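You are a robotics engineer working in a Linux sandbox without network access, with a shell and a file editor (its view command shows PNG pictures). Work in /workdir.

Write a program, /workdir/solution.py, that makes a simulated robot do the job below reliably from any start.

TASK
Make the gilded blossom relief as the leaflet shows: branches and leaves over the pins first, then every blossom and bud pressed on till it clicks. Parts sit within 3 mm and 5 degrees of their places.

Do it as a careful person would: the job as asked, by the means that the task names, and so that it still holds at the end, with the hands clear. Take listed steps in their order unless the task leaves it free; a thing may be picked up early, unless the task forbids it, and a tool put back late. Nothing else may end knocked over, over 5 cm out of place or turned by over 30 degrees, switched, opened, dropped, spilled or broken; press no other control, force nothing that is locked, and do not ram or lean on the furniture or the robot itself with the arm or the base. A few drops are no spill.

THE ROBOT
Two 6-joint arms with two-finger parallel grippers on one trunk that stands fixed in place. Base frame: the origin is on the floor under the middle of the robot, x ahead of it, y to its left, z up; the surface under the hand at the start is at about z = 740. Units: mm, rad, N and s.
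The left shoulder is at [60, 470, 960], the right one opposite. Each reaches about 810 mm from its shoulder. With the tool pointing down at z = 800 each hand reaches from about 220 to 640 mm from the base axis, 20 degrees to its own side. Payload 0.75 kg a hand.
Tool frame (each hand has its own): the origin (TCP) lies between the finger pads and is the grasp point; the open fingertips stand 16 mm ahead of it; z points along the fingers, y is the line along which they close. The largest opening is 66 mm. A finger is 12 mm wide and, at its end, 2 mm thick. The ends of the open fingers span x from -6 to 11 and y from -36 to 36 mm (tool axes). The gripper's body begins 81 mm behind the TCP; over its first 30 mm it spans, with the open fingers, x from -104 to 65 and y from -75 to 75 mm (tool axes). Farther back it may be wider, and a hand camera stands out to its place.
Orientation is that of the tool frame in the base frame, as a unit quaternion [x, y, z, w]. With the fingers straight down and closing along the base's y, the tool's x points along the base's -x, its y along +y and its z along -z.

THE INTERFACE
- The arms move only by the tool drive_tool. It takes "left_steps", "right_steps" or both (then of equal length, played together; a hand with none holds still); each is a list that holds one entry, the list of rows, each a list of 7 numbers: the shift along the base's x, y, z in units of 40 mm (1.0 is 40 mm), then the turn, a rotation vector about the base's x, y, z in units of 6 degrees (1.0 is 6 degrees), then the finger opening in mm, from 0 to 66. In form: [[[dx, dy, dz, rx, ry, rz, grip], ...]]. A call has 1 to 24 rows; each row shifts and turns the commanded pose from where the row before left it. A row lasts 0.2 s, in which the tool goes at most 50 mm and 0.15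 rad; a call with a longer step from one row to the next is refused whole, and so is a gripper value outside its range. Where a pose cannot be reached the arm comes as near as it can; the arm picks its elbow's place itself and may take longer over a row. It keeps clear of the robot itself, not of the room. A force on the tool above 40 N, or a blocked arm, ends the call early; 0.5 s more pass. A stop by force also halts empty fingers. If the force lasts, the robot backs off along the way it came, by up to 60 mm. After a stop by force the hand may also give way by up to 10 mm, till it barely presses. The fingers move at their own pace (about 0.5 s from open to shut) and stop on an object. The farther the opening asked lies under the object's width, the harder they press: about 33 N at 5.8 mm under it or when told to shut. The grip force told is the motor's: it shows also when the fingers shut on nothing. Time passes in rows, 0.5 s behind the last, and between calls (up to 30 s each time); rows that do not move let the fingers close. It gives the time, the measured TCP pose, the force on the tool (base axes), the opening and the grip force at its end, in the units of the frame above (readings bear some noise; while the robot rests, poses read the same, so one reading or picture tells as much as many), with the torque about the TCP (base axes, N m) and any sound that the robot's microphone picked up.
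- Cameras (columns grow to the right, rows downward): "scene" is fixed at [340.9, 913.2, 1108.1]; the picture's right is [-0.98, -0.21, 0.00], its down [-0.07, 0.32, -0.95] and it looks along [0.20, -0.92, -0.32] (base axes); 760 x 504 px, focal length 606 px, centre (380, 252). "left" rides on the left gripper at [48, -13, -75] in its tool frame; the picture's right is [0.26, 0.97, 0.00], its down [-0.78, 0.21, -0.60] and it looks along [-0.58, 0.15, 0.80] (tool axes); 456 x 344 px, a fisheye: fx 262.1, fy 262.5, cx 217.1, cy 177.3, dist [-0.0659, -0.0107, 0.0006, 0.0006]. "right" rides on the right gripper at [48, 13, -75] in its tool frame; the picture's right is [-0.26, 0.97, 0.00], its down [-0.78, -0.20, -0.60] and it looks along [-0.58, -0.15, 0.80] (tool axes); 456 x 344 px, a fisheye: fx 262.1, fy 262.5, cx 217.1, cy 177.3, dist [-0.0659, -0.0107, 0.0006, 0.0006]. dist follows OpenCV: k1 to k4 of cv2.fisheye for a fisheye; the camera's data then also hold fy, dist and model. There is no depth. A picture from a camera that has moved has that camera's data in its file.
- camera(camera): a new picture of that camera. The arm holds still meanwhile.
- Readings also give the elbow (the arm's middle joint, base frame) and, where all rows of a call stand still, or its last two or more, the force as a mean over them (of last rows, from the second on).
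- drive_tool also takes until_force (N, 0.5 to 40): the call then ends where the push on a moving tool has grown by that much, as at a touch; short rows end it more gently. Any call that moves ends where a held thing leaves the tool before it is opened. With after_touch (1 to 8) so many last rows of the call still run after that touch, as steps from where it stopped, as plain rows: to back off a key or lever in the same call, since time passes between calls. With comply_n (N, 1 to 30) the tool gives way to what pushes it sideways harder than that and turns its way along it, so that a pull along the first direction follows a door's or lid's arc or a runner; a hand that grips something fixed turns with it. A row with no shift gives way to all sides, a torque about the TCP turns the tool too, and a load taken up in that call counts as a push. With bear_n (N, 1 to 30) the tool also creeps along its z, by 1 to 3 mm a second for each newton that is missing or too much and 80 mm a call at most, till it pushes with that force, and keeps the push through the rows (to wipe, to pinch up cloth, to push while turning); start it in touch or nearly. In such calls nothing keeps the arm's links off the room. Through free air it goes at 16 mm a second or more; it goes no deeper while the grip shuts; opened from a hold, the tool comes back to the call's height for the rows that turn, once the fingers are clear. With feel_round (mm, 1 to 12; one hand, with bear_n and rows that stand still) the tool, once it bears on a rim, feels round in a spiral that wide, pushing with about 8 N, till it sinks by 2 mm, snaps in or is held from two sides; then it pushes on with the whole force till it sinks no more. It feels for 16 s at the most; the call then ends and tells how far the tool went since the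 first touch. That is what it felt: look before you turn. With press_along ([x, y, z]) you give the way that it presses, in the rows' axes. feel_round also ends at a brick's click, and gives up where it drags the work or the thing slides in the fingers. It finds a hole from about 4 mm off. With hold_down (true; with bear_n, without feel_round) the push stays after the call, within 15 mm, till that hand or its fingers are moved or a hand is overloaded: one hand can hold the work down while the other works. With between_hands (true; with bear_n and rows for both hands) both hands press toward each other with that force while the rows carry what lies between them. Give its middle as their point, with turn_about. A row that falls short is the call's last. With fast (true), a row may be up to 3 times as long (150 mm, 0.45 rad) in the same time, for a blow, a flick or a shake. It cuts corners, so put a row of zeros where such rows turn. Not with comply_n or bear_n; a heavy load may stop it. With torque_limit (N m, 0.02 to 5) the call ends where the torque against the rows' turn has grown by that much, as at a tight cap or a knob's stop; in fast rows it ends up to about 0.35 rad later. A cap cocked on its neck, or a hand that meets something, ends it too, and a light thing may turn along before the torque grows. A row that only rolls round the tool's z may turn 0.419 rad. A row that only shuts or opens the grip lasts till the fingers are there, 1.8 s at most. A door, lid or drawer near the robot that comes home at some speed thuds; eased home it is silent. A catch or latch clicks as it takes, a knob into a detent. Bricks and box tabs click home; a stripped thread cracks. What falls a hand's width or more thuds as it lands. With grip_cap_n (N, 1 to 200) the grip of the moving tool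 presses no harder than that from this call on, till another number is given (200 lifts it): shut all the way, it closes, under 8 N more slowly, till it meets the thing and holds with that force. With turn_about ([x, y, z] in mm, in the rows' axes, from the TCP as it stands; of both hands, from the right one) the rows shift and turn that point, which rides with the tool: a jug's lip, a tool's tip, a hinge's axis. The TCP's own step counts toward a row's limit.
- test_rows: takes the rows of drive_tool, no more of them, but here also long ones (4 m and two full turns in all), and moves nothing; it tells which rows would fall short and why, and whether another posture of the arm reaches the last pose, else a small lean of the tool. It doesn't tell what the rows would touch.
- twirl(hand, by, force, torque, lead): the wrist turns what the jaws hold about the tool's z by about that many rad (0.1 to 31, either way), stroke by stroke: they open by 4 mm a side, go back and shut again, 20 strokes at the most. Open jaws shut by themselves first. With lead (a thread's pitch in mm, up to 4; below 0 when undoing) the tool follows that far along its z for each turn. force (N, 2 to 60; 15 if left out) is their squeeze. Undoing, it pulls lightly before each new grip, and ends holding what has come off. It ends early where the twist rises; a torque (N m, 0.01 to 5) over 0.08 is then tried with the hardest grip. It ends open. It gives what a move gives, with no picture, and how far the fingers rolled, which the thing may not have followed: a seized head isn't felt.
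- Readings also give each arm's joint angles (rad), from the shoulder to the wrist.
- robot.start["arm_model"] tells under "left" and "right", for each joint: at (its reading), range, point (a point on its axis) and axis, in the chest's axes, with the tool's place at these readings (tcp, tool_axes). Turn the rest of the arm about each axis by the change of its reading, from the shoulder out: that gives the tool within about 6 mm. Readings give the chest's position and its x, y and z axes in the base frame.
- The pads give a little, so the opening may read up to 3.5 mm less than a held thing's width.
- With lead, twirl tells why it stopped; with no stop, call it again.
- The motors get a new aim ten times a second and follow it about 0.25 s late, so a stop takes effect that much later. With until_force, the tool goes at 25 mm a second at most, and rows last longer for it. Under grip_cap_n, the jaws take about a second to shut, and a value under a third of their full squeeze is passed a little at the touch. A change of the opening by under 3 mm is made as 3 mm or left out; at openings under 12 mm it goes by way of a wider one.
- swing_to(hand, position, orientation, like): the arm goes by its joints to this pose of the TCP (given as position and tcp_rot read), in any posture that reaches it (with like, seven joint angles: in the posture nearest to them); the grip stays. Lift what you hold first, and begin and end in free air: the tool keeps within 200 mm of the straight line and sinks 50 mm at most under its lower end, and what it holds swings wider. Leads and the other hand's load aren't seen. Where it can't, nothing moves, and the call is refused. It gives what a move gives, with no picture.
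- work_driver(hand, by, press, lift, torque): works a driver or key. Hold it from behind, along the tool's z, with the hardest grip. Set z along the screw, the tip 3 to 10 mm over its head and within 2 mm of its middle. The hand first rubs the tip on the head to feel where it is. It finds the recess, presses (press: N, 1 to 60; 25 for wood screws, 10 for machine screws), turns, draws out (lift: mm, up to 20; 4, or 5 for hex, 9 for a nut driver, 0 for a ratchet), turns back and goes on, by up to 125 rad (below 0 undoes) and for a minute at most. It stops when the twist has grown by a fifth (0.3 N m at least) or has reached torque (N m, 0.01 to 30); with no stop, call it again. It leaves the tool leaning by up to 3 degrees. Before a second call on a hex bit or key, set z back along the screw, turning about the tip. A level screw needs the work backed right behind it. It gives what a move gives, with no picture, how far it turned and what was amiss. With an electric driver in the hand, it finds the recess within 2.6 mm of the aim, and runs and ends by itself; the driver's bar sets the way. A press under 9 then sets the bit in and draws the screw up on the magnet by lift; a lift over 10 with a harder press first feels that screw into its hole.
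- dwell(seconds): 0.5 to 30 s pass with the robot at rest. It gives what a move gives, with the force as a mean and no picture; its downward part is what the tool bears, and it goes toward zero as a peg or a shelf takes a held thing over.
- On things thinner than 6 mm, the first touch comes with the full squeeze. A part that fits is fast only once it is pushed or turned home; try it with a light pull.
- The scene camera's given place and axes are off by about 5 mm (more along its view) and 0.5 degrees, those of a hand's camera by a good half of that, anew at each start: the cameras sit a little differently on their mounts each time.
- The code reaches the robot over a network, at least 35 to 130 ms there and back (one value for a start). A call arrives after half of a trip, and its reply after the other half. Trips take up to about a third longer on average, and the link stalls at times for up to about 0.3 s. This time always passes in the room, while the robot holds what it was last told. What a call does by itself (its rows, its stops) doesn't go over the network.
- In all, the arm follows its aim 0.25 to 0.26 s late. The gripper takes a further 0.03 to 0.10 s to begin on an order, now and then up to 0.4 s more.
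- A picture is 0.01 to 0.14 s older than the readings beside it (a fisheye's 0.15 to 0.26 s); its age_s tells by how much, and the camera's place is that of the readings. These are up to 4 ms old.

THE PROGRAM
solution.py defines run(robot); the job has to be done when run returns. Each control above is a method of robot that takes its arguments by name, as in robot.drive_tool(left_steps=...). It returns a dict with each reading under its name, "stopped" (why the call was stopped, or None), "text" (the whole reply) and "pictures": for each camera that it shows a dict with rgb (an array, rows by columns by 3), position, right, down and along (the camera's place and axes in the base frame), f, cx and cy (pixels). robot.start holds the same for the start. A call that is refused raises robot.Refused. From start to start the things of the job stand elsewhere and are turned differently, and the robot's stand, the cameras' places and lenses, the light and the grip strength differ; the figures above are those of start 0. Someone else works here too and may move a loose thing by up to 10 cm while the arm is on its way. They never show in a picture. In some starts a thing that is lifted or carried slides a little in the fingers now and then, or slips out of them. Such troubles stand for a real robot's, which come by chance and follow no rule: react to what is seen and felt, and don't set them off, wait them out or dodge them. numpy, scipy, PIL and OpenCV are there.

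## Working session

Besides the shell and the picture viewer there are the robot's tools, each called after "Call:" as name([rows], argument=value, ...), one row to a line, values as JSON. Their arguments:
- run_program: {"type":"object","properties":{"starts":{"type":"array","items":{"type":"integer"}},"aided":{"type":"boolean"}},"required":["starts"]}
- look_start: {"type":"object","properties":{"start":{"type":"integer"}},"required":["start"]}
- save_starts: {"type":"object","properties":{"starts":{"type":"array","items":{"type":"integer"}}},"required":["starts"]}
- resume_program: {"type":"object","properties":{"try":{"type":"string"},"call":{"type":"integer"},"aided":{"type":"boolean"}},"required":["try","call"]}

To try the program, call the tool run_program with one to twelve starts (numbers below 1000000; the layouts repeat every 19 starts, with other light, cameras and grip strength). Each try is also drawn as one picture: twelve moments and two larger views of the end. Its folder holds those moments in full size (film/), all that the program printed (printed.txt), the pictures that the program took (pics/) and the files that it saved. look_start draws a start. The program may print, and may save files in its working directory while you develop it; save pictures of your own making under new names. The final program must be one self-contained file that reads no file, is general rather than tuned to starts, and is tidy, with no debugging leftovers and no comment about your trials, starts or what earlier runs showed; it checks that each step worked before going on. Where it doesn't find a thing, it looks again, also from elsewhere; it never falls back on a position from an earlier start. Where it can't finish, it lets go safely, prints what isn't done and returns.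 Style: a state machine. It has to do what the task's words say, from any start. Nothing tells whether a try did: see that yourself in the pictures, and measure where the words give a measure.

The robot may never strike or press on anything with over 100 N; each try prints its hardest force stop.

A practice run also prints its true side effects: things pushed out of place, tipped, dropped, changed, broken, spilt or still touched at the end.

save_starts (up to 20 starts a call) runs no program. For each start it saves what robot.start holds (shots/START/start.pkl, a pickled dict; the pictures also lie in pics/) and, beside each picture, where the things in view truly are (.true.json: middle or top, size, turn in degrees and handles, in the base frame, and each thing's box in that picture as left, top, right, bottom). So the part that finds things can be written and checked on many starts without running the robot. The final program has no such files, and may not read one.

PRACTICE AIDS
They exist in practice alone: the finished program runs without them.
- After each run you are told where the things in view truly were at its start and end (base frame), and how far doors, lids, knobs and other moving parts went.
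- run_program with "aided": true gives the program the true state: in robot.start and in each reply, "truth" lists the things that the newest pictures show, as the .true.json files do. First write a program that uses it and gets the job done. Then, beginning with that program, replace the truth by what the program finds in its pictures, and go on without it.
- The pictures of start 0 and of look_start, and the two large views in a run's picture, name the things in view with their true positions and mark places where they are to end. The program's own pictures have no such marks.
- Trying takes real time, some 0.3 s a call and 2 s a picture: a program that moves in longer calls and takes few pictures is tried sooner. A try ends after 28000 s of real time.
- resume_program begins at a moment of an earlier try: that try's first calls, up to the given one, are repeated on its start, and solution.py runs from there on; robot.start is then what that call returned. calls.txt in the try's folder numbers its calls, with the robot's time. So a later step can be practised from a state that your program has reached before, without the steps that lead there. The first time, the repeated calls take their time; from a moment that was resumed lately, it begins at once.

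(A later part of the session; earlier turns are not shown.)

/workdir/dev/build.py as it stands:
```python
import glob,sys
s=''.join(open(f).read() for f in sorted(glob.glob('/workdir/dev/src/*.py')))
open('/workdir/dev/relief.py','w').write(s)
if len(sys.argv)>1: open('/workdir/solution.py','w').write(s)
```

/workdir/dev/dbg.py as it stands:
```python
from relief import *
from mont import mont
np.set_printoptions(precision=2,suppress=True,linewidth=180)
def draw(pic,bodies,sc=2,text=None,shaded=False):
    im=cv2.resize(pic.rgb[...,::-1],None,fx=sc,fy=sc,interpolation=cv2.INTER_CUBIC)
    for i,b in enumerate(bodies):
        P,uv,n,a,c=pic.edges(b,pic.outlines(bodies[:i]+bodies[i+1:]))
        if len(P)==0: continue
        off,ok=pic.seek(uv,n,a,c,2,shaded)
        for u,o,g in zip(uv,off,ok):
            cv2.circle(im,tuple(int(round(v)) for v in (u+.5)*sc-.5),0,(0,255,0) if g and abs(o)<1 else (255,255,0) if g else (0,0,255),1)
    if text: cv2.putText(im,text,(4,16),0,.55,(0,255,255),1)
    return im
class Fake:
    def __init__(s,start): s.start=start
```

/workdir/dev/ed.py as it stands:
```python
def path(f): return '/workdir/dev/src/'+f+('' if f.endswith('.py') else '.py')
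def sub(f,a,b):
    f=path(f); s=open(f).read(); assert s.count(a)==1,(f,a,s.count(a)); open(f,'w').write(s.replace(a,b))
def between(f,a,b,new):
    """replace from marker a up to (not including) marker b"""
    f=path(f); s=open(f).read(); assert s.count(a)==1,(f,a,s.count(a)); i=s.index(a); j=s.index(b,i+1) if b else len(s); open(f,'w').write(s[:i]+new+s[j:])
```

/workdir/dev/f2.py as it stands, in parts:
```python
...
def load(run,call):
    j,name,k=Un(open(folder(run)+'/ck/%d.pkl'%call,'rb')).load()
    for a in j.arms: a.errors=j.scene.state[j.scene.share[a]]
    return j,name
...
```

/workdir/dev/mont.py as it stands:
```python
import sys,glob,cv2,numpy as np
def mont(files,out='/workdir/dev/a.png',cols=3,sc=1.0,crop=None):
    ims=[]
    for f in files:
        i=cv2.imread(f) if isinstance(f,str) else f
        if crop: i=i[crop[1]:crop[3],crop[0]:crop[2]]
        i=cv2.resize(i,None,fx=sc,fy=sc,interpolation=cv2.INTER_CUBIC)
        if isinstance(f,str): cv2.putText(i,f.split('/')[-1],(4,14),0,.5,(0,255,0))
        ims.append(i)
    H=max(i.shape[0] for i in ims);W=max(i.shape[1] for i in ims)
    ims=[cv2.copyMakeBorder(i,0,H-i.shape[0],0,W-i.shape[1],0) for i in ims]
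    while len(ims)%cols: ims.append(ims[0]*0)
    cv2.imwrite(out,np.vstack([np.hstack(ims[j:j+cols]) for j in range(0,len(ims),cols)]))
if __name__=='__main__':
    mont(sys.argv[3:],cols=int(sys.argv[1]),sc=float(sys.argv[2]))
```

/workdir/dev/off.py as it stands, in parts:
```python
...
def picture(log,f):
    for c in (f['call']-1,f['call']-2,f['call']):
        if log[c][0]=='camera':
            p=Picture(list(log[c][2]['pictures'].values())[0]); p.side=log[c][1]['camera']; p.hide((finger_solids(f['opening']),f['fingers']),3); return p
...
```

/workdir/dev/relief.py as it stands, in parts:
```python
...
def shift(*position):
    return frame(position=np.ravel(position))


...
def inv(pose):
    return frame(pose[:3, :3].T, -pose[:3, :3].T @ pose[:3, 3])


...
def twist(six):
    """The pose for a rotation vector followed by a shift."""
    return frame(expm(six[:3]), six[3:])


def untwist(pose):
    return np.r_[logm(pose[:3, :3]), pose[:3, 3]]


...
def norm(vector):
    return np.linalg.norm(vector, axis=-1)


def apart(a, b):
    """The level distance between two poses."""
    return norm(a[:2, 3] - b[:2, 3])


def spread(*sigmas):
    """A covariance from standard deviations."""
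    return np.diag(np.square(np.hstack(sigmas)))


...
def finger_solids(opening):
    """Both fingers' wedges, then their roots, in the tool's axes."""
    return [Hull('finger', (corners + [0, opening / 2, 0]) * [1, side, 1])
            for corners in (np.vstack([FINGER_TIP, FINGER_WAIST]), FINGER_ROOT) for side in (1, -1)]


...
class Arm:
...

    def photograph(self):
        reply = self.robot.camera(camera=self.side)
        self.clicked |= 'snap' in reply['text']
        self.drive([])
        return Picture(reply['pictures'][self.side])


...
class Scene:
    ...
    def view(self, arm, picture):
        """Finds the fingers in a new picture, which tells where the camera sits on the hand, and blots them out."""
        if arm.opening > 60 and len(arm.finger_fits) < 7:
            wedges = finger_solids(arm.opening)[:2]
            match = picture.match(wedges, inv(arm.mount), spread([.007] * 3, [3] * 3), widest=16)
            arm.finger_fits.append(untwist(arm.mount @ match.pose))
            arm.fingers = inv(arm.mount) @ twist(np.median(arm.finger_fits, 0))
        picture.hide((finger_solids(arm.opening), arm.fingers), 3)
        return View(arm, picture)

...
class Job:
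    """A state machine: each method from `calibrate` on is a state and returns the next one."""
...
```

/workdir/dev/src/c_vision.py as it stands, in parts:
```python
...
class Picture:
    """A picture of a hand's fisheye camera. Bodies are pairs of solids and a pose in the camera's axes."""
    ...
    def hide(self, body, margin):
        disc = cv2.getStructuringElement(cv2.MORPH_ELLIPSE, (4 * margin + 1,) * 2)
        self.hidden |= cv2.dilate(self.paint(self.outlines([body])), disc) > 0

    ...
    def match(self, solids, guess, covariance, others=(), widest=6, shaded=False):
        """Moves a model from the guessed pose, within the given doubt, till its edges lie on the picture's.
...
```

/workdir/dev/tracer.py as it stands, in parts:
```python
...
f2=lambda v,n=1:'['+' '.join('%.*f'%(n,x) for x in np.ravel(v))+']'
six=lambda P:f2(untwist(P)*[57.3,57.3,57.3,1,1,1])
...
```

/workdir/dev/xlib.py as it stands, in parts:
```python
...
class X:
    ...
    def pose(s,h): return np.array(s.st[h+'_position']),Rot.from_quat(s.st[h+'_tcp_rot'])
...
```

```bash
cd /workdir/dev; cat > x6.py <<'E'
import glob,sys,time
from tracer import *
from rec import load as lg
from itertools import product
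offs=[np.array(o) for o in product((0,-6,6),(0,-5,5),(0,-6,6))]
for run in sys.argv[1:]:
    log=lg(run); job=R.Job(Fake(log[0][2]))
    for arm in job.arms:
        pics=[r['pictures'][arm.side] for n,k,r in log[:52] if n=='camera' and k['camera']==arm.side][:3]
        for pic in pics:
            p=Picture(pic); w=finger_solids(65.9)[:2]; t=time.time()
            ms=[p.match(w,inv(arm.mount)@shift(o),spread([.007]*3,[3]*3),widest=16) for o in offs]
            b=max(ms,key=lambda m:m.merit); good=[apart(m.pose,b.pose)<1 and abs(m.pose[2,3]-b.pose[2,3])<1 for m in ms]
            print(run,arm.side,'%.2f'%b.score,six(arm.mount@b.pose),''.join('x' if g else '.' for g in good),'worst good %.2f best bad %.2f'%(min(m.score for m,g in zip(ms,good) if g),max([m.score for m,g in zip(ms,good) if not g],default=0)),'%.1fs'%(time.time()-t))
E
python3 x6.py 038_start76 038_start78 037_start64 037_start61 037_start60
```

```text
038_start76 left 0.98 [0.3 0.1 0.1 -4.3 -1.8 -6.2] xx.x.....xxxxxxxx.......... worst good 0.98 best bad 0.88 0.5s
038_start76 left 0.93 [0.2 0.1 0.1 -4.4 -1.9 -6.1] xx.......xxxxxxxxx......... worst good 0.67 best bad 0.86 0.5s
038_start76 left 0.98 [0.3 0.1 0.1 -4.4 -1.8 -6.2] .x..x....xxxxxxxx.......... worst good 0.98 best bad 0.71 0.5s
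038_start76 right 0.94 [-0.2 0.2 0.3 1.1 -1.8 -3.1] xxxxxx...x.xx.x......xx.... worst good 0.94 best bad 0.87 0.5s
038_start76 right 0.93 [-0.2 0.2 0.3 1.0 -1.8 -3.0] xxxxxx...xxxxxx...x..xx.... worst good 0.93 best bad 0.84 0.5s
038_start76 right 0.96 [-0.2 0.2 0.3 1.1 -1.8 -3.1] xxxxxx...xxxxxxx..xxxxxx... worst good 0.82 best bad 0.85 0.5s
038_start78 left 0.98 [0.3 -0.1 0.2 -8.9 1.5 6.7] .........xxx...xxx......... worst good 0.98 best bad 0.91 0.5s
038_start78 left 0.96 [0.2 -0.1 0.2 -9.0 1.5 6.7] .........xxx...xxx......... worst good 0.96 best bad 0.89 0.5s
038_start78 left 0.94 [0.3 -0.1 0.2 -9.0 1.5 6.7] .........xxx...xxx......... worst good 0.94 best bad 0.87 0.5s
038_start78 right 0.94 [0.2 0.3 0.1 1.8 -5.1 2.6] ...xxx......x.x......xxx... worst good 0.94 best bad 0.88 0.5s
038_start78 right 0.98 [0.2 0.4 0.1 1.8 -5.1 2.7] x.xxxx........x......xxx... worst good 0.98 best bad 0.90 0.6s
038_start78 right 0.96 [0.2 0.3 0.1 1.8 -5.1 2.6] xxxxxx......x.x.....xxxx... worst good 0.95 best bad 0.87 0.6s
037_start64 left 0.98 [0.5 0.3 0.3 0.8 -0.8 -0.7] xxxxxxxxxx.x......xxx...... worst good 0.98 best bad 0.89 0.6s
037_start64 left 0.98 [0.5 0.3 0.2 0.8 -0.7 -0.5] xxxxxxxxxx.xx.xx.xxxx..x..x worst good 0.98 best bad 0.87 0.6s
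037_start64 left 0.97 [0.4 0.3 0.2 0.8 -0.8 -0.6] xxxxxxxxxx.xx..x.xxxxx.x... worst good 0.96 best bad 0.87 0.5s
037_start64 right 0.90 [0.7 0.1 1.4 -4.2 1.5 -0.0] xxx...xxx......xxx.......x. worst good 0.66 best bad 0.87 0.5s
037_start64 right 0.98 [0.3 0.0 -0.1 -6.4 -1.7 6.5] xxxx.x...xxxxxx..x......... worst good 0.98 best bad 0.90 0.5s
037_start64 right 0.94 [0.3 0.0 -0.1 -6.4 -1.6 6.4] xxx..x...xxxxxx..x......... worst good 0.94 best bad 0.86 0.5s
037_start61 left 0.97 [0.4 0.1 -0.3 0.7 4.8 2.4] ......xxx......x.x......xxx worst good 0.96 best bad 0.88 0.5s
037_start61 left 0.98 [0.4 0.1 -0.3 0.7 4.8 2.4] x.x...xxx..x.....x.....xxxx worst good 0.98 best bad 0.90 0.5s
037_start61 left 0.96 [0.4 0.1 -0.3 0.7 4.8 2.5] xxx...xxx..x.....x..x...xxx worst good 0.96 best bad 0.88 0.5s
037_start61 right 0.96 [-0.1 0.0 0.1 0.9 0.5 1.8] xxxxxxx.x..x..x..xxxx...... worst good 0.96 best bad 0.87 0.5s
037_start61 right 0.99 [-0.0 0.1 0.2 0.9 0.5 1.9] xxxxxxxxx..x..x..xxxx..x... worst good 0.99 best bad 0.87 0.5s
037_start61 right 0.96 [-0.1 0.0 0.2 0.9 0.5 1.8] xxxxxxxxx..xx.x..xxxx..x..x worst good 0.95 best bad 0.81 0.5s
037_start60 left 0.97 [0.2 0.2 0.1 -0.5 0.2 -1.2] xxxxxxxxxxxx....x.xx....... worst good 0.97 best bad 0.90 0.5s
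037_start60 left 0.97 [0.1 0.2 0.0 -0.5 0.2 -1.1] xxxx.xxxxxxx...xxxxxx...... worst good 0.97 best bad 0.90 0.5s
037_start60 left 0.94 [0.1 0.2 0.0 -0.5 0.2 -1.2] xxxxxxxxxxxxxx.x.xxx....... worst good 0.70 best bad 0.85 0.5s
037_start60 right 0.95 [-0.1 0.3 -0.2 0.3 1.8 -3.8] xxxxxxxxxxxxx.xxx.xx....xx. worst good 0.95 best bad 0.73 0.5s
037_start60 right 0.97 [-0.1 0.3 -0.2 0.3 1.9 -3.8] xxxxxxxxxxxxxxxxx.xx....xx. worst good 0.91 best bad 0.70 0.5s
037_start60 right 0.96 [0.0 0.3 -0.1 0.3 1.9 -3.8] xxxxxxxxxxxx.x.xx.xx....xx. worst good 0.95 best bad 0.76 0.5s
```

```bash
cd /workdir/dev; cat > x7.py <<'E'
import glob,sys,time
from tracer import *
from rec import load as lg
from itertools import product
offs=[np.array(o) for o in product((0,-6,6),(0,-5,5),(0,-6,6))]
ims=[]
for run,side,n in (('037_start64',1,0),('037_start60',0,1)):
    log=lg(run); job=R.Job(Fake(log[0][2])); arm=job.arms[side]
    pic=[r['pictures'][arm.side] for _,k,r in log[:52] if _=='camera' and k['camera']==arm.side][n]
    p=Picture(pic); w=finger_solids(65.9)[:2]
    ms=sorted([p.match(w,inv(arm.mount)@shift(o),spread([.007]*3,[3]*3),widest=16) for o in offs],key=lambda m:-m.merit)
    keep=[]
    for m in ms:
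        if all(norm(m.pose[:3,3]-o.pose[:3,3])>2 for o in keep): keep.append(m)
    for m in keep[:3]:
        print(run,'%.2f'%m.score,m.agreeing,m.visible,six(arm.mount@m.pose))
        ims.append(draw(p,[(w,m.pose)],sc=3,text='%.2f'%m.score+six(arm.mount@m.pose))[200:800,150:1250]); cv2.putText(ims[-1],'%.2f'%m.score+six(arm.mount@m.pose),(4,26),0,.8,(0,255,255),2)
cv2.imwrite('a.png',np.hstack([np.vstack(ims[:3]),np.vstack(ims[3:])]))
E
python3 x7.py
```

```text
037_start64 0.90 269 294 [0.7 0.1 1.4 -4.2 1.5 -0.0]
037_start64 0.87 239 271 [0.2 0.0 -0.1 -6.4 -1.7 6.5]
037_start64 0.72 230 315 [0.2 0.3 -1.8 -1.5 -4.0 -6.8]
037_start60 0.97 295 299 [0.1 0.2 0.0 -0.5 0.2 -1.1]
037_start60 0.90 296 325 [-0.4 0.2 -1.5 1.7 -3.2 -7.9]
037_start60 0.81 286 351 [0.6 0.5 1.8 4.2 2.9 -14.5]
```

View /workdir/dev/a.png

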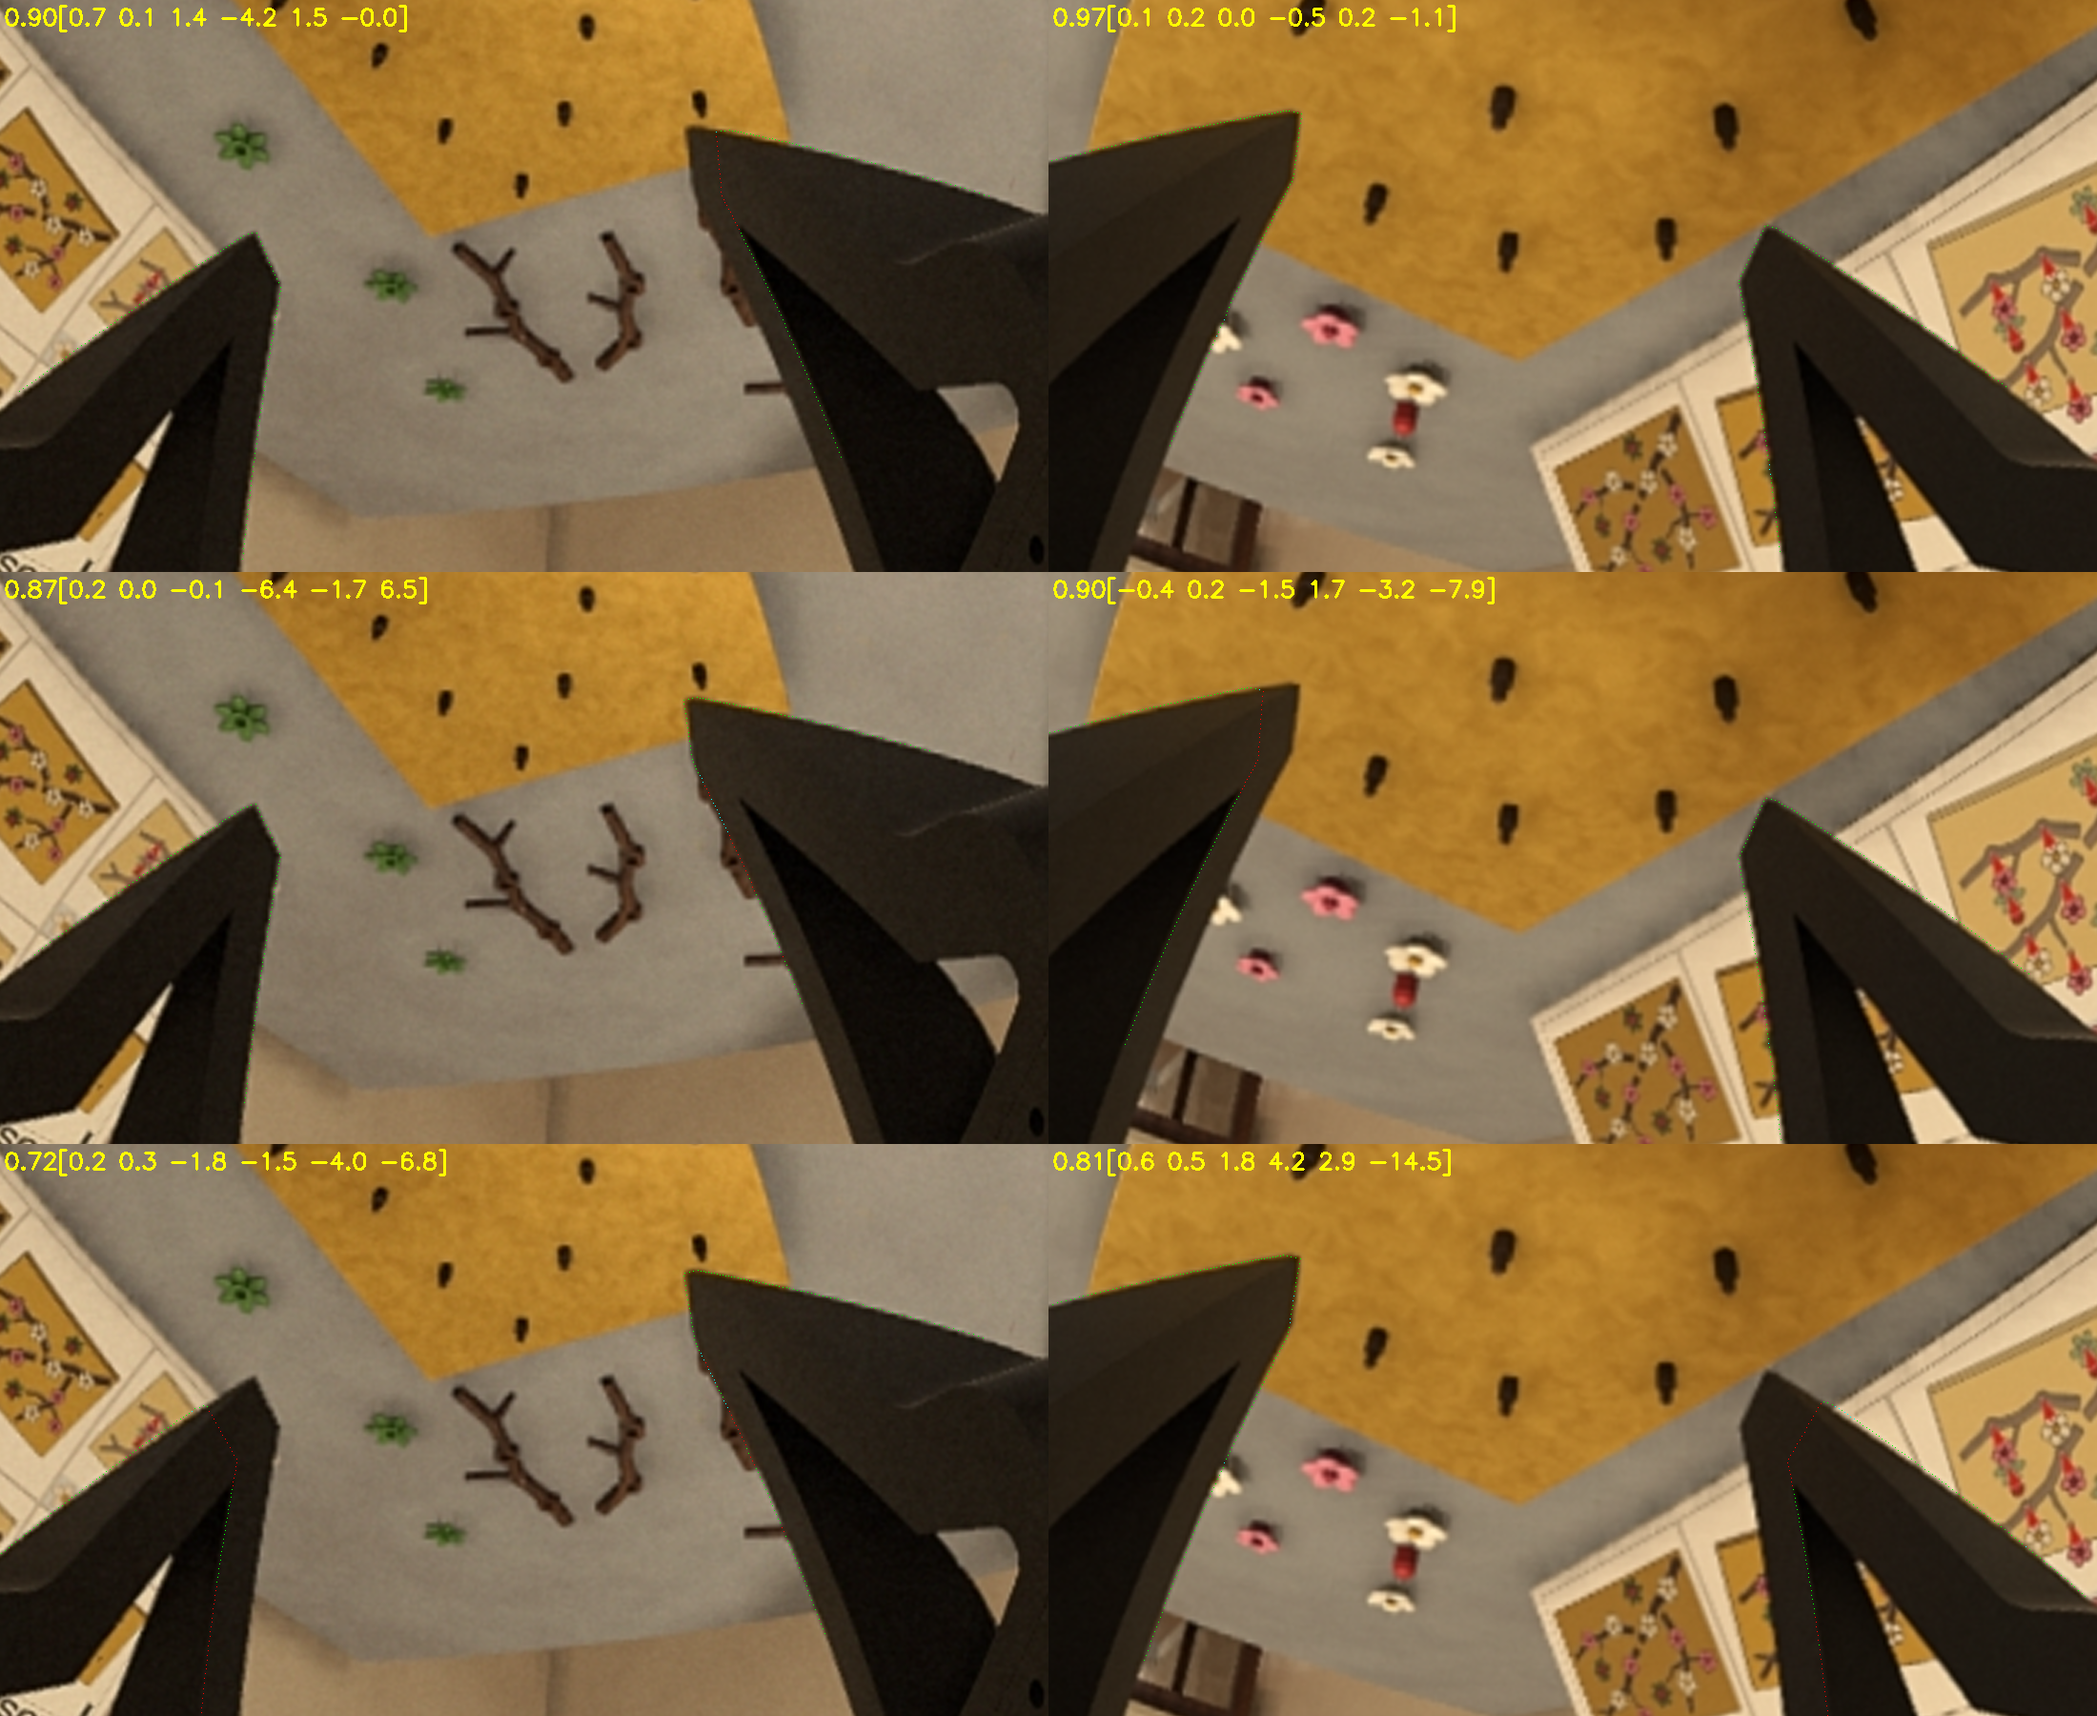

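```bash
cd /workdir/dev; python3 - <<'E'
from ed import *
between('e_scene','        """Finds the fingers in a new picture','        picture.hide((finger_solids','''        """Blots the fingers out of a new picture; the first pictures also tell where they are."""
        if arm.opening > 60 and len(arm.finger_fits) < 7:
            arm.find_fingers(picture)
''')
sub('d_arm','''    def photograph(self):
''','''    def find_fingers(self, picture):
        """Learns how the camera sits on the hand. A fit that has caught on a finger's hollow shows by its roll."""
        wedges, doubt, fits = finger_solids(self.opening)[:2], spread([.007] * 3, [3] * 3), []
        for offset in product((0, -6, 6), repeat=3):
            match = picture.match(wedges, inv(self.mount) @ shift(*offset), doubt, widest=16)
            error = untwist(self.mount @ match.pose)
            fits.append((match.score - 6 * abs(error[2]), error))
        self.finger_fits.append(max(fits, key=first)[1])
        self.fingers = inv(self.mount) @ twist(np.median(self.finger_fits, 0))

    def photograph(self):
''')
E
python3 build.py; cat > x8.py <<'E'
import glob,sys,time
from tracer import *
from rec import load as lg
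for d in sorted(glob.glob('/workdir/runs/'+sys.argv[1])):
    run=d.split('/')[-1]
    log=lg(run); job=R.Job(Fake(log[0][2])); out=run
    for arm in job.arms:
        pics=[r['pictures'][arm.side] for n,k,r in log[:52] if n=='camera' and k['camera']==arm.side][:7]
        for pic in pics: arm.find_fingers(Picture(pic))
        f=np.array(arm.finger_fits); out+=' '+f2(np.median(f,0)[3:])+' worst %.1f'%abs(f-np.median(f,0))[:,3:].max()
    print(out,flush=True)
E
(python3 x8.py '03[28]_*' > /tmp/o1 & python3 x8.py '0{23,37}_*' > /tmp/o2;  python3 x8.py '037_*' >> /tmp/o2; python3 x8.py '026_*' >> /tmp/o2; wait); cat /tmp/o1 /tmp/o2
```

```text
032_start40 [-0.5 -1.2 4.1] worst 0.1 [-1.7 -1.0 1.4] worst 0.1
032_start41 [-2.7 1.7 1.8] worst 0.1 [-0.5 2.3 -3.5] worst 0.1
032_start42 [-3.9 1.4 6.5] worst 0.2 [0.6 1.6 2.9] worst 0.2
032_start43 [0.2 0.6 4.4] worst 0.2 [1.3 -4.2 2.3] worst 0.1
032_start44 [-1.8 -2.2 1.3] worst 0.1 [0.9 -0.6 -5.0] worst 0.1
032_start45 [-4.6 -0.8 2.1] worst 0.1 [0.6 -0.8 -1.6] worst 0.1
032_start46 [1.4 -3.0 -0.9] worst 0.1 [2.1 -1.7 -1.5] worst 0.1
032_start47 [0.7 -1.6 2.2] worst 0.1 [1.9 -0.3 -5.8] worst 0.1
032_start48 [2.0 1.0 -0.7] worst 0.1 [2.4 2.5 -4.1] worst 0.1
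032_start49 [-0.2 0.2 -0.4] worst 0.1 [1.6 2.6 -2.3] worst 0.1
032_start50 [4.7 -2.4 -2.9] worst 0.1 [1.1 -0.3 -3.7] worst 0.2
032_start51 [-2.0 -0.2 5.1] worst 0.1 [-0.5 -0.0 -0.9] worst 0.1
038_start70 [-1.7 -6.0 -3.8] worst 0.1 [-0.6 -1.2 -2.7] worst 0.1
038_start71 [-1.9 1.9 -0.0] worst 0.2 [-1.9 -0.4 -2.5] worst 0.1
038_start72 [-0.6 -0.3 1.9] worst 0.1 [-1.7 1.7 0.4] worst 0.1
038_start73 [-3.0 0.9 2.2] worst 0.2 [-1.3 -0.1 -2.2] worst 0.0
038_start74 [0.7 -2.7 -3.0] worst 0.0 [-1.1 0.6 -0.5] worst 0.1
038_start75 [-5.0 -2.1 1.9] worst 0.2 [-1.1 -0.5 1.5] worst 0.1
038_start76 [-4.4 -1.8 -6.0] worst 0.0 [1.0 -1.9 -3.0] worst 0.1
038_start77 [-1.3 1.1 3.2] worst 0.1 [3.4 1.8 -2.2] worst 0.1
038_start78 [-9.1 1.5 7.0] worst 0.1 [1.7 -5.1 2.8] worst 0.1
038_start79 [-1.1 -2.2 -3.1] worst 0.1 [0.9 -3.9 1.2] worst 0.1
038_start80 [-0.4 -0.5 -1.9] worst 0.1 [-1.6 -0.9 -0.7] worst 0.1
038_start81 [0.5 -2.9 2.4] worst 0.1 [-0.5 3.1 -1.9] worst 0.1
037_start58 [0.1 -2.1 -0.8] worst 0.2 [-1.1 -3.4 1.4] worst 0.1
037_start59 [-2.6 -1.5 1.0] worst 0.2 [-3.7 -1.4 4.3] worst 0.1
037_start60 [-0.6 0.2 -0.9] worst 0.1 [0.2 1.8 -3.6] worst 0.1
037_start61 [0.7 4.8 2.5] worst 0.1 [0.9 0.4 1.9] worst 0.1
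037_start62 [3.8 0.3 0.8] worst 0.0 [2.9 0.1 -0.2] worst 0.1
037_start63 [1.6 1.2 0.2] worst 0.1 [-4.9 0.6 2.3] worst 0.1
037_start64 [0.7 -0.7 -0.3] worst 0.1 [-6.5 -1.7 6.7] worst 0.2
037_start65 [0.6 -1.8 -3.5] worst 0.1 [-4.0 -3.0 5.1] worst 0.2
037_start66 [2.2 0.4 -1.5] worst 0.2 [-4.9 2.4 1.8] worst 0.1
037_start67 [0.5 1.7 -3.6] worst 0.0 [1.0 -1.8 -0.2] worst 0.1
037_start68 [-2.6 -2.6 0.8] worst 0.1 [0.6 -1.3 -2.2] worst 0.1
037_start69 [-0.9 -1.4 1.6] worst 0.1 [-1.7 0.5 0.0] worst 0.1
026_start0 [2.9 0.0 -1.8] worst 0.1 [-3.6 -2.0 3.4] worst 0.2
026_start1 [-1.2 0.0 5.8] worst 0.1 [1.1 3.9 -1.2] worst 0.1
026_start2 [0.7 -1.0 1.6] worst 0.1 [3.2 1.7 1.4] worst 0.1
026_start3 [1.6 -3.1 2.5] worst 0.1 [-3.3 0.7 2.1] worst 0.1
026_start4 [-0.7 -0.0 0.5] worst 0.1 [-4.6 -1.3 1.2] worst 0.1
026_start5 [4.3 -1.1 -3.2] worst 0.1 [-3.8 3.0 3.1] worst 0.1
026_start6 [-1.3 -0.3 0.7] worst 0.0 [3.7 3.3 1.3] worst 0.1
026_start7 [-2.9 -2.6 1.8] worst 0.2 [0.5 -1.5 -6.0] worst 0.0
026_start8 [-1.7 -0.3 1.0] worst 0.1 [3.6 0.7 -2.6] worst 0.1
026_start9 [-2.1 -0.1 3.4] worst 0.1 [-3.4 1.5 2.1] worst 0.1
```

Call:
save_starts(starts=[220,221,222,223,224,225,226,227,228,229,230,231,232,233,234,235,236,237,238,239])

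```text
shots/220: start.pkl, pics/000_scene.true.json, pics/000_right.true.json, pics/000_left.true.json
shots/221: start.pkl, pics/000_scene.true.json, pics/000_right.true.json, pics/000_left.true.json
shots/222: start.pkl, pics/000_scene.true.json, pics/000_right.true.json, pics/000_left.true.json
shots/223: start.pkl, pics/000_scene.true.json, pics/000_right.true.json, pics/000_left.true.json
shots/224: start.pkl, pics/000_scene.true.json, pics/000_right.true.json, pics/000_left.true.json
shots/225: start.pkl, pics/000_scene.true.json, pics/000_right.true.json, pics/000_left.true.json
shots/226: start.pkl, pics/000_scene.true.json, pics/000_right.true.json, pics/000_left.true.json
shots/227: start.pkl, pics/000_scene.true.json, pics/000_right.true.json, pics/000_left.true.json
shots/228: start.pkl, pics/000_scene.true.json, pics/000_right.true.json, pics/000_left.true.json
shots/229: start.pkl, pics/000_scene.true.json, pics/000_right.true.json, pics/000_left.true.json
shots/230: start.pkl, pics/000_scene.true.json, pics/000_right.true.json, pics/000_left.true.json
shots/231: start.pkl, pics/000_scene.true.json, pics/000_right.true.json, pics/000_left.true.json
shots/232: start.pkl, pics/000_scene.true.json, pics/000_right.true.json, pics/000_left.true.json
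shots/233: start.pkl, pics/000_scene.true.json, pics/000_right.true.json, pics/000_left.true.json
shots/234: start.pkl, pics/000_scene.true.json, pics/000_right.true.json, pics/000_left.true.json
shots/235: start.pkl, pics/000_scene.true.json, pics/000_right.true.json, pics/000_left.true.json
shots/236: start.pkl, pics/000_scene.true.json, pics/000_right.true.json, pics/000_left.true.json
shots/237: start.pkl, pics/000_scene.true.json, pics/000_right.true.json, pics/000_left.true.json
shots/238: start.pkl, pics/000_scene.true.json, pics/000_right.true.json, pics/000_left.true.json
shots/239: start.pkl, pics/000_scene.true.json, pics/000_right.true.json, pics/000_left.true.json
```

Call:
save_starts(starts=[240,241,242,243,244,245,246,247,248,249,250,251,252,253,254,255,256,257,258,259])

```text
shots/240: start.pkl, pics/000_scene.true.json, pics/000_right.true.json, pics/000_left.true.json
shots/241: start.pkl, pics/000_scene.true.json, pics/000_right.true.json, pics/000_left.true.json
shots/242: start.pkl, pics/000_scene.true.json, pics/000_right.true.json, pics/000_left.true.json
shots/243: start.pkl, pics/000_scene.true.json, pics/000_right.true.json, pics/000_left.true.json
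shots/244: start.pkl, pics/000_scene.true.json, pics/000_right.true.json, pics/000_left.true.json
shots/245: start.pkl, pics/000_scene.true.json, pics/000_right.true.json, pics/000_left.true.json
shots/246: start.pkl, pics/000_scene.true.json, pics/000_right.true.json, pics/000_left.true.json
shots/247: start.pkl, pics/000_scene.true.json, pics/000_right.true.json, pics/000_left.true.json
shots/248: start.pkl, pics/000_scene.true.json, pics/000_right.true.json, pics/000_left.true.json
shots/249: start.pkl, pics/000_scene.true.json, pics/000_right.true.json, pics/000_left.true.json
shots/250: start.pkl, pics/000_scene.true.json, pics/000_right.true.json, pics/000_left.true.json
shots/251: start.pkl, pics/000_scene.true.json, pics/000_right.true.json, pics/000_left.true.json
shots/252: start.pkl, pics/000_scene.true.json, pics/000_right.true.json, pics/000_left.true.json
shots/253: start.pkl, pics/000_scene.true.json, pics/000_right.true.json, pics/000_left.true.json
shots/254: start.pkl, pics/000_scene.true.json, pics/000_right.true.json, pics/000_left.true.json
shots/255: start.pkl, pics/000_scene.true.json, pics/000_right.true.json, pics/000_left.true.json
shots/256: start.pkl, pics/000_scene.true.json, pics/000_right.true.json, pics/000_left.true.json
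shots/257: start.pkl, pics/000_scene.true.json, pics/000_right.true.json, pics/000_left.true.json
shots/258: start.pkl, pics/000_scene.true.json, pics/000_right.true.json, pics/000_left.true.json
shots/259: start.pkl, pics/000_scene.true.json, pics/000_right.true.json, pics/000_left.true.json
```

Call:
save_starts(starts=[260,261,262,263,264,265,266,267,268,269,270,271,272,273,274,275,276,277,278,279])

```text
shots/260: start.pkl, pics/000_scene.true.json, pics/000_right.true.json, pics/000_left.true.json
shots/261: start.pkl, pics/000_scene.true.json, pics/000_right.true.json, pics/000_left.true.json
shots/262: start.pkl, pics/000_scene.true.json, pics/000_right.true.json, pics/000_left.true.json
shots/263: start.pkl, pics/000_scene.true.json, pics/000_right.true.json, pics/000_left.true.json
shots/264: start.pkl, pics/000_scene.true.json, pics/000_right.true.json, pics/000_left.true.json
shots/265: start.pkl, pics/000_scene.true.json, pics/000_right.true.json, pics/000_left.true.json
shots/266: start.pkl, pics/000_scene.true.json, pics/000_right.true.json, pics/000_left.true.json
shots/267: start.pkl, pics/000_scene.true.json, pics/000_right.true.json, pics/000_left.true.json
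shots/268: start.pkl, pics/000_scene.true.json, pics/000_right.true.json, pics/000_left.true.json
shots/269: start.pkl, pics/000_scene.true.json, pics/000_right.true.json, pics/000_left.true.json
shots/270: start.pkl, pics/000_scene.true.json, pics/000_right.true.json, pics/000_left.true.json
shots/271: start.pkl, pics/000_scene.true.json, pics/000_right.true.json, pics/000_left.true.json
shots/272: start.pkl, pics/000_scene.true.json, pics/000_right.true.json, pics/000_left.true.json
shots/273: start.pkl, pics/000_scene.true.json, pics/000_right.true.json, pics/000_left.true.json
shots/274: start.pkl, pics/000_scene.true.json, pics/000_right.true.json, pics/000_left.true.json
shots/275: start.pkl, pics/000_scene.true.json, pics/000_right.true.json, pics/000_left.true.json
shots/276: start.pkl, pics/000_scene.true.json, pics/000_right.true.json, pics/000_left.true.json
shots/277: start.pkl, pics/000_scene.true.json, pics/000_right.true.json, pics/000_left.true.json
shots/278: start.pkl, pics/000_scene.true.json, pics/000_right.true.json, pics/000_left.true.json
shots/279: start.pkl, pics/000_scene.true.json, pics/000_right.true.json, pics/000_left.true.json
```

Call:
save_starts(starts=[280,281,282,283,284,285,286,287,288,289,290,291,292,293,294,295,296,297,298,299])

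```text
shots/280: start.pkl, pics/000_scene.true.json, pics/000_right.true.json, pics/000_left.true.json
shots/281: start.pkl, pics/000_scene.true.json, pics/000_right.true.json, pics/000_left.true.json
shots/282: start.pkl, pics/000_scene.true.json, pics/000_right.true.json, pics/000_left.true.json
shots/283: start.pkl, pics/000_scene.true.json, pics/000_right.true.json, pics/000_left.true.json
shots/284: start.pkl, pics/000_scene.true.json, pics/000_right.true.json, pics/000_left.true.json
shots/285: start.pkl, pics/000_scene.true.json, pics/000_right.true.json, pics/000_left.true.json
shots/286: start.pkl, pics/000_scene.true.json, pics/000_right.true.json, pics/000_left.true.json
shots/287: start.pkl, pics/000_scene.true.json, pics/000_right.true.json, pics/000_left.true.json
shots/288: start.pkl, pics/000_scene.true.json, pics/000_right.true.json, pics/000_left.true.json
shots/289: start.pkl, pics/000_scene.true.json, pics/000_right.true.json, pics/000_left.true.json
shots/290: start.pkl, pics/000_scene.true.json, pics/000_right.true.json, pics/000_left.true.json
shots/291: start.pkl, pics/000_scene.true.json, pics/000_right.true.json, pics/000_left.true.json
shots/292: start.pkl, pics/000_scene.true.json, pics/000_right.true.json, pics/000_left.true.json
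shots/293: start.pkl, pics/000_scene.true.json, pics/000_right.true.json, pics/000_left.true.json
shots/294: start.pkl, pics/000_scene.true.json, pics/000_right.true.json, pics/000_left.true.json
shots/295: start.pkl, pics/000_scene.true.json, pics/000_right.true.json, pics/000_left.true.json
shots/296: start.pkl, pics/000_scene.true.json, pics/000_right.true.json, pics/000_left.true.json
shots/297: start.pkl, pics/000_scene.true.json, pics/000_right.true.json, pics/000_left.true.json
shots/298: start.pkl, pics/000_scene.true.json, pics/000_right.true.json, pics/000_left.true.json
shots/299: start.pkl, pics/000_scene.true.json, pics/000_right.true.json, pics/000_left.true.json
```

Call:
save_starts(starts=[300,301,302,303,304,305,306,307,308,309,310,311,312,313,314,315,316,317,318,319])

```text
shots/300: start.pkl, pics/000_scene.true.json, pics/000_right.true.json, pics/000_left.true.json
shots/301: start.pkl, pics/000_scene.true.json, pics/000_right.true.json, pics/000_left.true.json
shots/302: start.pkl, pics/000_scene.true.json, pics/000_right.true.json, pics/000_left.true.json
shots/303: start.pkl, pics/000_scene.true.json, pics/000_right.true.json, pics/000_left.true.json
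shots/304: start.pkl, pics/000_scene.true.json, pics/000_right.true.json, pics/000_left.true.json
shots/305: start.pkl, pics/000_scene.true.json, pics/000_right.true.json, pics/000_left.true.json
shots/306: start.pkl, pics/000_scene.true.json, pics/000_right.true.json, pics/000_left.true.json
shots/307: start.pkl, pics/000_scene.true.json, pics/000_right.true.json, pics/000_left.true.json
shots/308: start.pkl, pics/000_scene.true.json, pics/000_right.true.json, pics/000_left.true.json
shots/309: start.pkl, pics/000_scene.true.json, pics/000_right.true.json, pics/000_left.true.json
shots/310: start.pkl, pics/000_scene.true.json, pics/000_right.true.json, pics/000_left.true.json
shots/311: start.pkl, pics/000_scene.true.json, pics/000_right.true.json, pics/000_left.true.json
shots/312: start.pkl, pics/000_scene.true.json, pics/000_right.true.json, pics/000_left.true.json
shots/313: start.pkl, pics/000_scene.true.json, pics/000_right.true.json, pics/000_left.true.json
shots/314: start.pkl, pics/000_scene.true.json, pics/000_right.true.json, pics/000_left.true.json
shots/315: start.pkl, pics/000_scene.true.json, pics/000_right.true.json, pics/000_left.true.json
shots/316: start.pkl, pics/000_scene.true.json, pics/000_right.true.json, pics/000_left.true.json
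shots/317: start.pkl, pics/000_scene.true.json, pics/000_right.true.json, pics/000_left.true.json
shots/318: start.pkl, pics/000_scene.true.json, pics/000_right.true.json, pics/000_left.true.json
shots/319: start.pkl, pics/000_scene.true.json, pics/000_right.true.json, pics/000_left.true.json
```

Call:
save_starts(starts=[320,321,322,323,324,325,326,327,328,329,330,331,332,333,334,335,336,337,338,339])

```text
shots/320: start.pkl, pics/000_scene.true.json, pics/000_right.true.json, pics/000_left.true.json
shots/321: start.pkl, pics/000_scene.true.json, pics/000_right.true.json, pics/000_left.true.json
shots/322: start.pkl, pics/000_scene.true.json, pics/000_right.true.json, pics/000_left.true.json
shots/323: start.pkl, pics/000_scene.true.json, pics/000_right.true.json, pics/000_left.true.json
shots/324: start.pkl, pics/000_scene.true.json, pics/000_right.true.json, pics/000_left.true.json
shots/325: start.pkl, pics/000_scene.true.json, pics/000_right.true.json, pics/000_left.true.json
shots/326: start.pkl, pics/000_scene.true.json, pics/000_right.true.json, pics/000_left.true.json
shots/327: start.pkl, pics/000_scene.true.json, pics/000_right.true.json, pics/000_left.true.json
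shots/328: start.pkl, pics/000_scene.true.json, pics/000_right.true.json, pics/000_left.true.json
shots/329: start.pkl, pics/000_scene.true.json, pics/000_right.true.json, pics/000_left.true.json
shots/330: start.pkl, pics/000_scene.true.json, pics/000_right.true.json, pics/000_left.true.json
shots/331: start.pkl, pics/000_scene.true.json, pics/000_right.true.json, pics/000_left.true.json
shots/332: start.pkl, pics/000_scene.true.json, pics/000_right.true.json, pics/000_left.true.json
shots/333: start.pkl, pics/000_scene.true.json, pics/000_right.true.json, pics/000_left.true.json
shots/334: start.pkl, pics/000_scene.true.json, pics/000_right.true.json, pics/000_left.true.json
shots/335: start.pkl, pics/000_scene.true.json, pics/000_right.true.json, pics/000_left.true.json
shots/336: start.pkl, pics/000_scene.true.json, pics/000_right.true.json, pics/000_left.true.json
shots/337: start.pkl, pics/000_scene.true.json, pics/000_right.true.json, pics/000_left.true.json
shots/338: start.pkl, pics/000_scene.true.json, pics/000_right.true.json, pics/000_left.true.json
shots/339: start.pkl, pics/000_scene.true.json, pics/000_right.true.json, pics/000_left.true.json
```

Call:
save_starts(starts=[340,341,342,343,344,345,346,347,348,349,350,351,352,353,354,355,356,357,358,359])

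```text
shots/340: start.pkl, pics/000_scene.true.json, pics/000_right.true.json, pics/000_left.true.json
shots/341: start.pkl, pics/000_scene.true.json, pics/000_right.true.json, pics/000_left.true.json
shots/342: start.pkl, pics/000_scene.true.json, pics/000_right.true.json, pics/000_left.true.json
shots/343: start.pkl, pics/000_scene.true.json, pics/000_right.true.json, pics/000_left.true.json
shots/344: start.pkl, pics/000_scene.true.json, pics/000_right.true.json, pics/000_left.true.json
shots/345: start.pkl, pics/000_scene.true.json, pics/000_right.true.json, pics/000_left.true.json
shots/346: start.pkl, pics/000_scene.true.json, pics/000_right.true.json, pics/000_left.true.json
shots/347: start.pkl, pics/000_scene.true.json, pics/000_right.true.json, pics/000_left.true.json
shots/348: start.pkl, pics/000_scene.true.json, pics/000_right.true.json, pics/000_left.true.json
shots/349: start.pkl, pics/000_scene.true.json, pics/000_right.true.json, pics/000_left.true.json
shots/350: start.pkl, pics/000_scene.true.json, pics/000_right.true.json, pics/000_left.true.json
shots/351: start.pkl, pics/000_scene.true.json, pics/000_right.true.json, pics/000_left.true.json
shots/352: start.pkl, pics/000_scene.true.json, pics/000_right.true.json, pics/000_left.true.json
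shots/353: start.pkl, pics/000_scene.true.json, pics/000_right.true.json, pics/000_left.true.json
shots/354: start.pkl, pics/000_scene.true.json, pics/000_right.true.json, pics/000_left.true.json
shots/355: start.pkl, pics/000_scene.true.json, pics/000_right.true.json, pics/000_left.true.json
shots/356: start.pkl, pics/000_scene.true.json, pics/000_right.true.json, pics/000_left.true.json
shots/357: start.pkl, pics/000_scene.true.json, pics/000_right.true.json, pics/000_left.true.json
shots/358: start.pkl, pics/000_scene.true.json, pics/000_right.true.json, pics/000_left.true.json
shots/359: start.pkl, pics/000_scene.true.json, pics/000_right.true.json, pics/000_left.true.json
```

```bash
cd /workdir/dev; python3 - <<'E'
import json
t=json.load(open('/workdir/shots/200/pics/000_left.true.json')); print(str(t)[:900])
E
python3 mont.py 4 0.5 ../shots/20[0-5]/pics/000_left.png ../shots/20[0-5]/pics/000_right.png
```

```text
{'time_s': 0.0, 'things': [{'name': 'gilded panel', 'centre': [506.0, 25.0, 758.0], 'size': [300.0, 220.0, 36.0], 'yaw': -103.0, 'tilt': 0, 'foot_top_z': [740.0, 776.0], 'box': [51, 29, 259, 225]}, {'name': 'thick branch', 'centre': [322.0, 291.0, 744.0], 'size': [132.0, 91.0, 9.0], 'yaw': -107.0, 'tilt': 0, 'foot_top_z': [740.0, 749.0], 'box': [293, 67, 381, 96]}, {'name': 'long branch', 'centre': [621.0, 318.0, 744.0], 'size': [145.0, 112.0, 9.0], 'yaw': -140.0, 'tilt': 0, 'foot_top_z': [740.0, 749.0], 'box': [243, 201, 312, 240]}, {'name': 'forked branch', 'centre': [579.0, 472.0, 744.0], 'size': [78.0, 143.0, 9.0], 'yaw': -72.0, 'tilt': 0, 'foot_top_z': [740.0, 749.0], 'box': [344, 216, 355, 229]}, {'name': 'bent branch', 'centre': [559.0, 303.0, 744.0], 'size': [154.0, 44.0, 9.0], 'yaw': -110.0, 'tilt': 0, 'foot_top_z': [740.0, 749.0], 'box': [253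, 184, 306, 212]}, {'name': 'leaf ro
```

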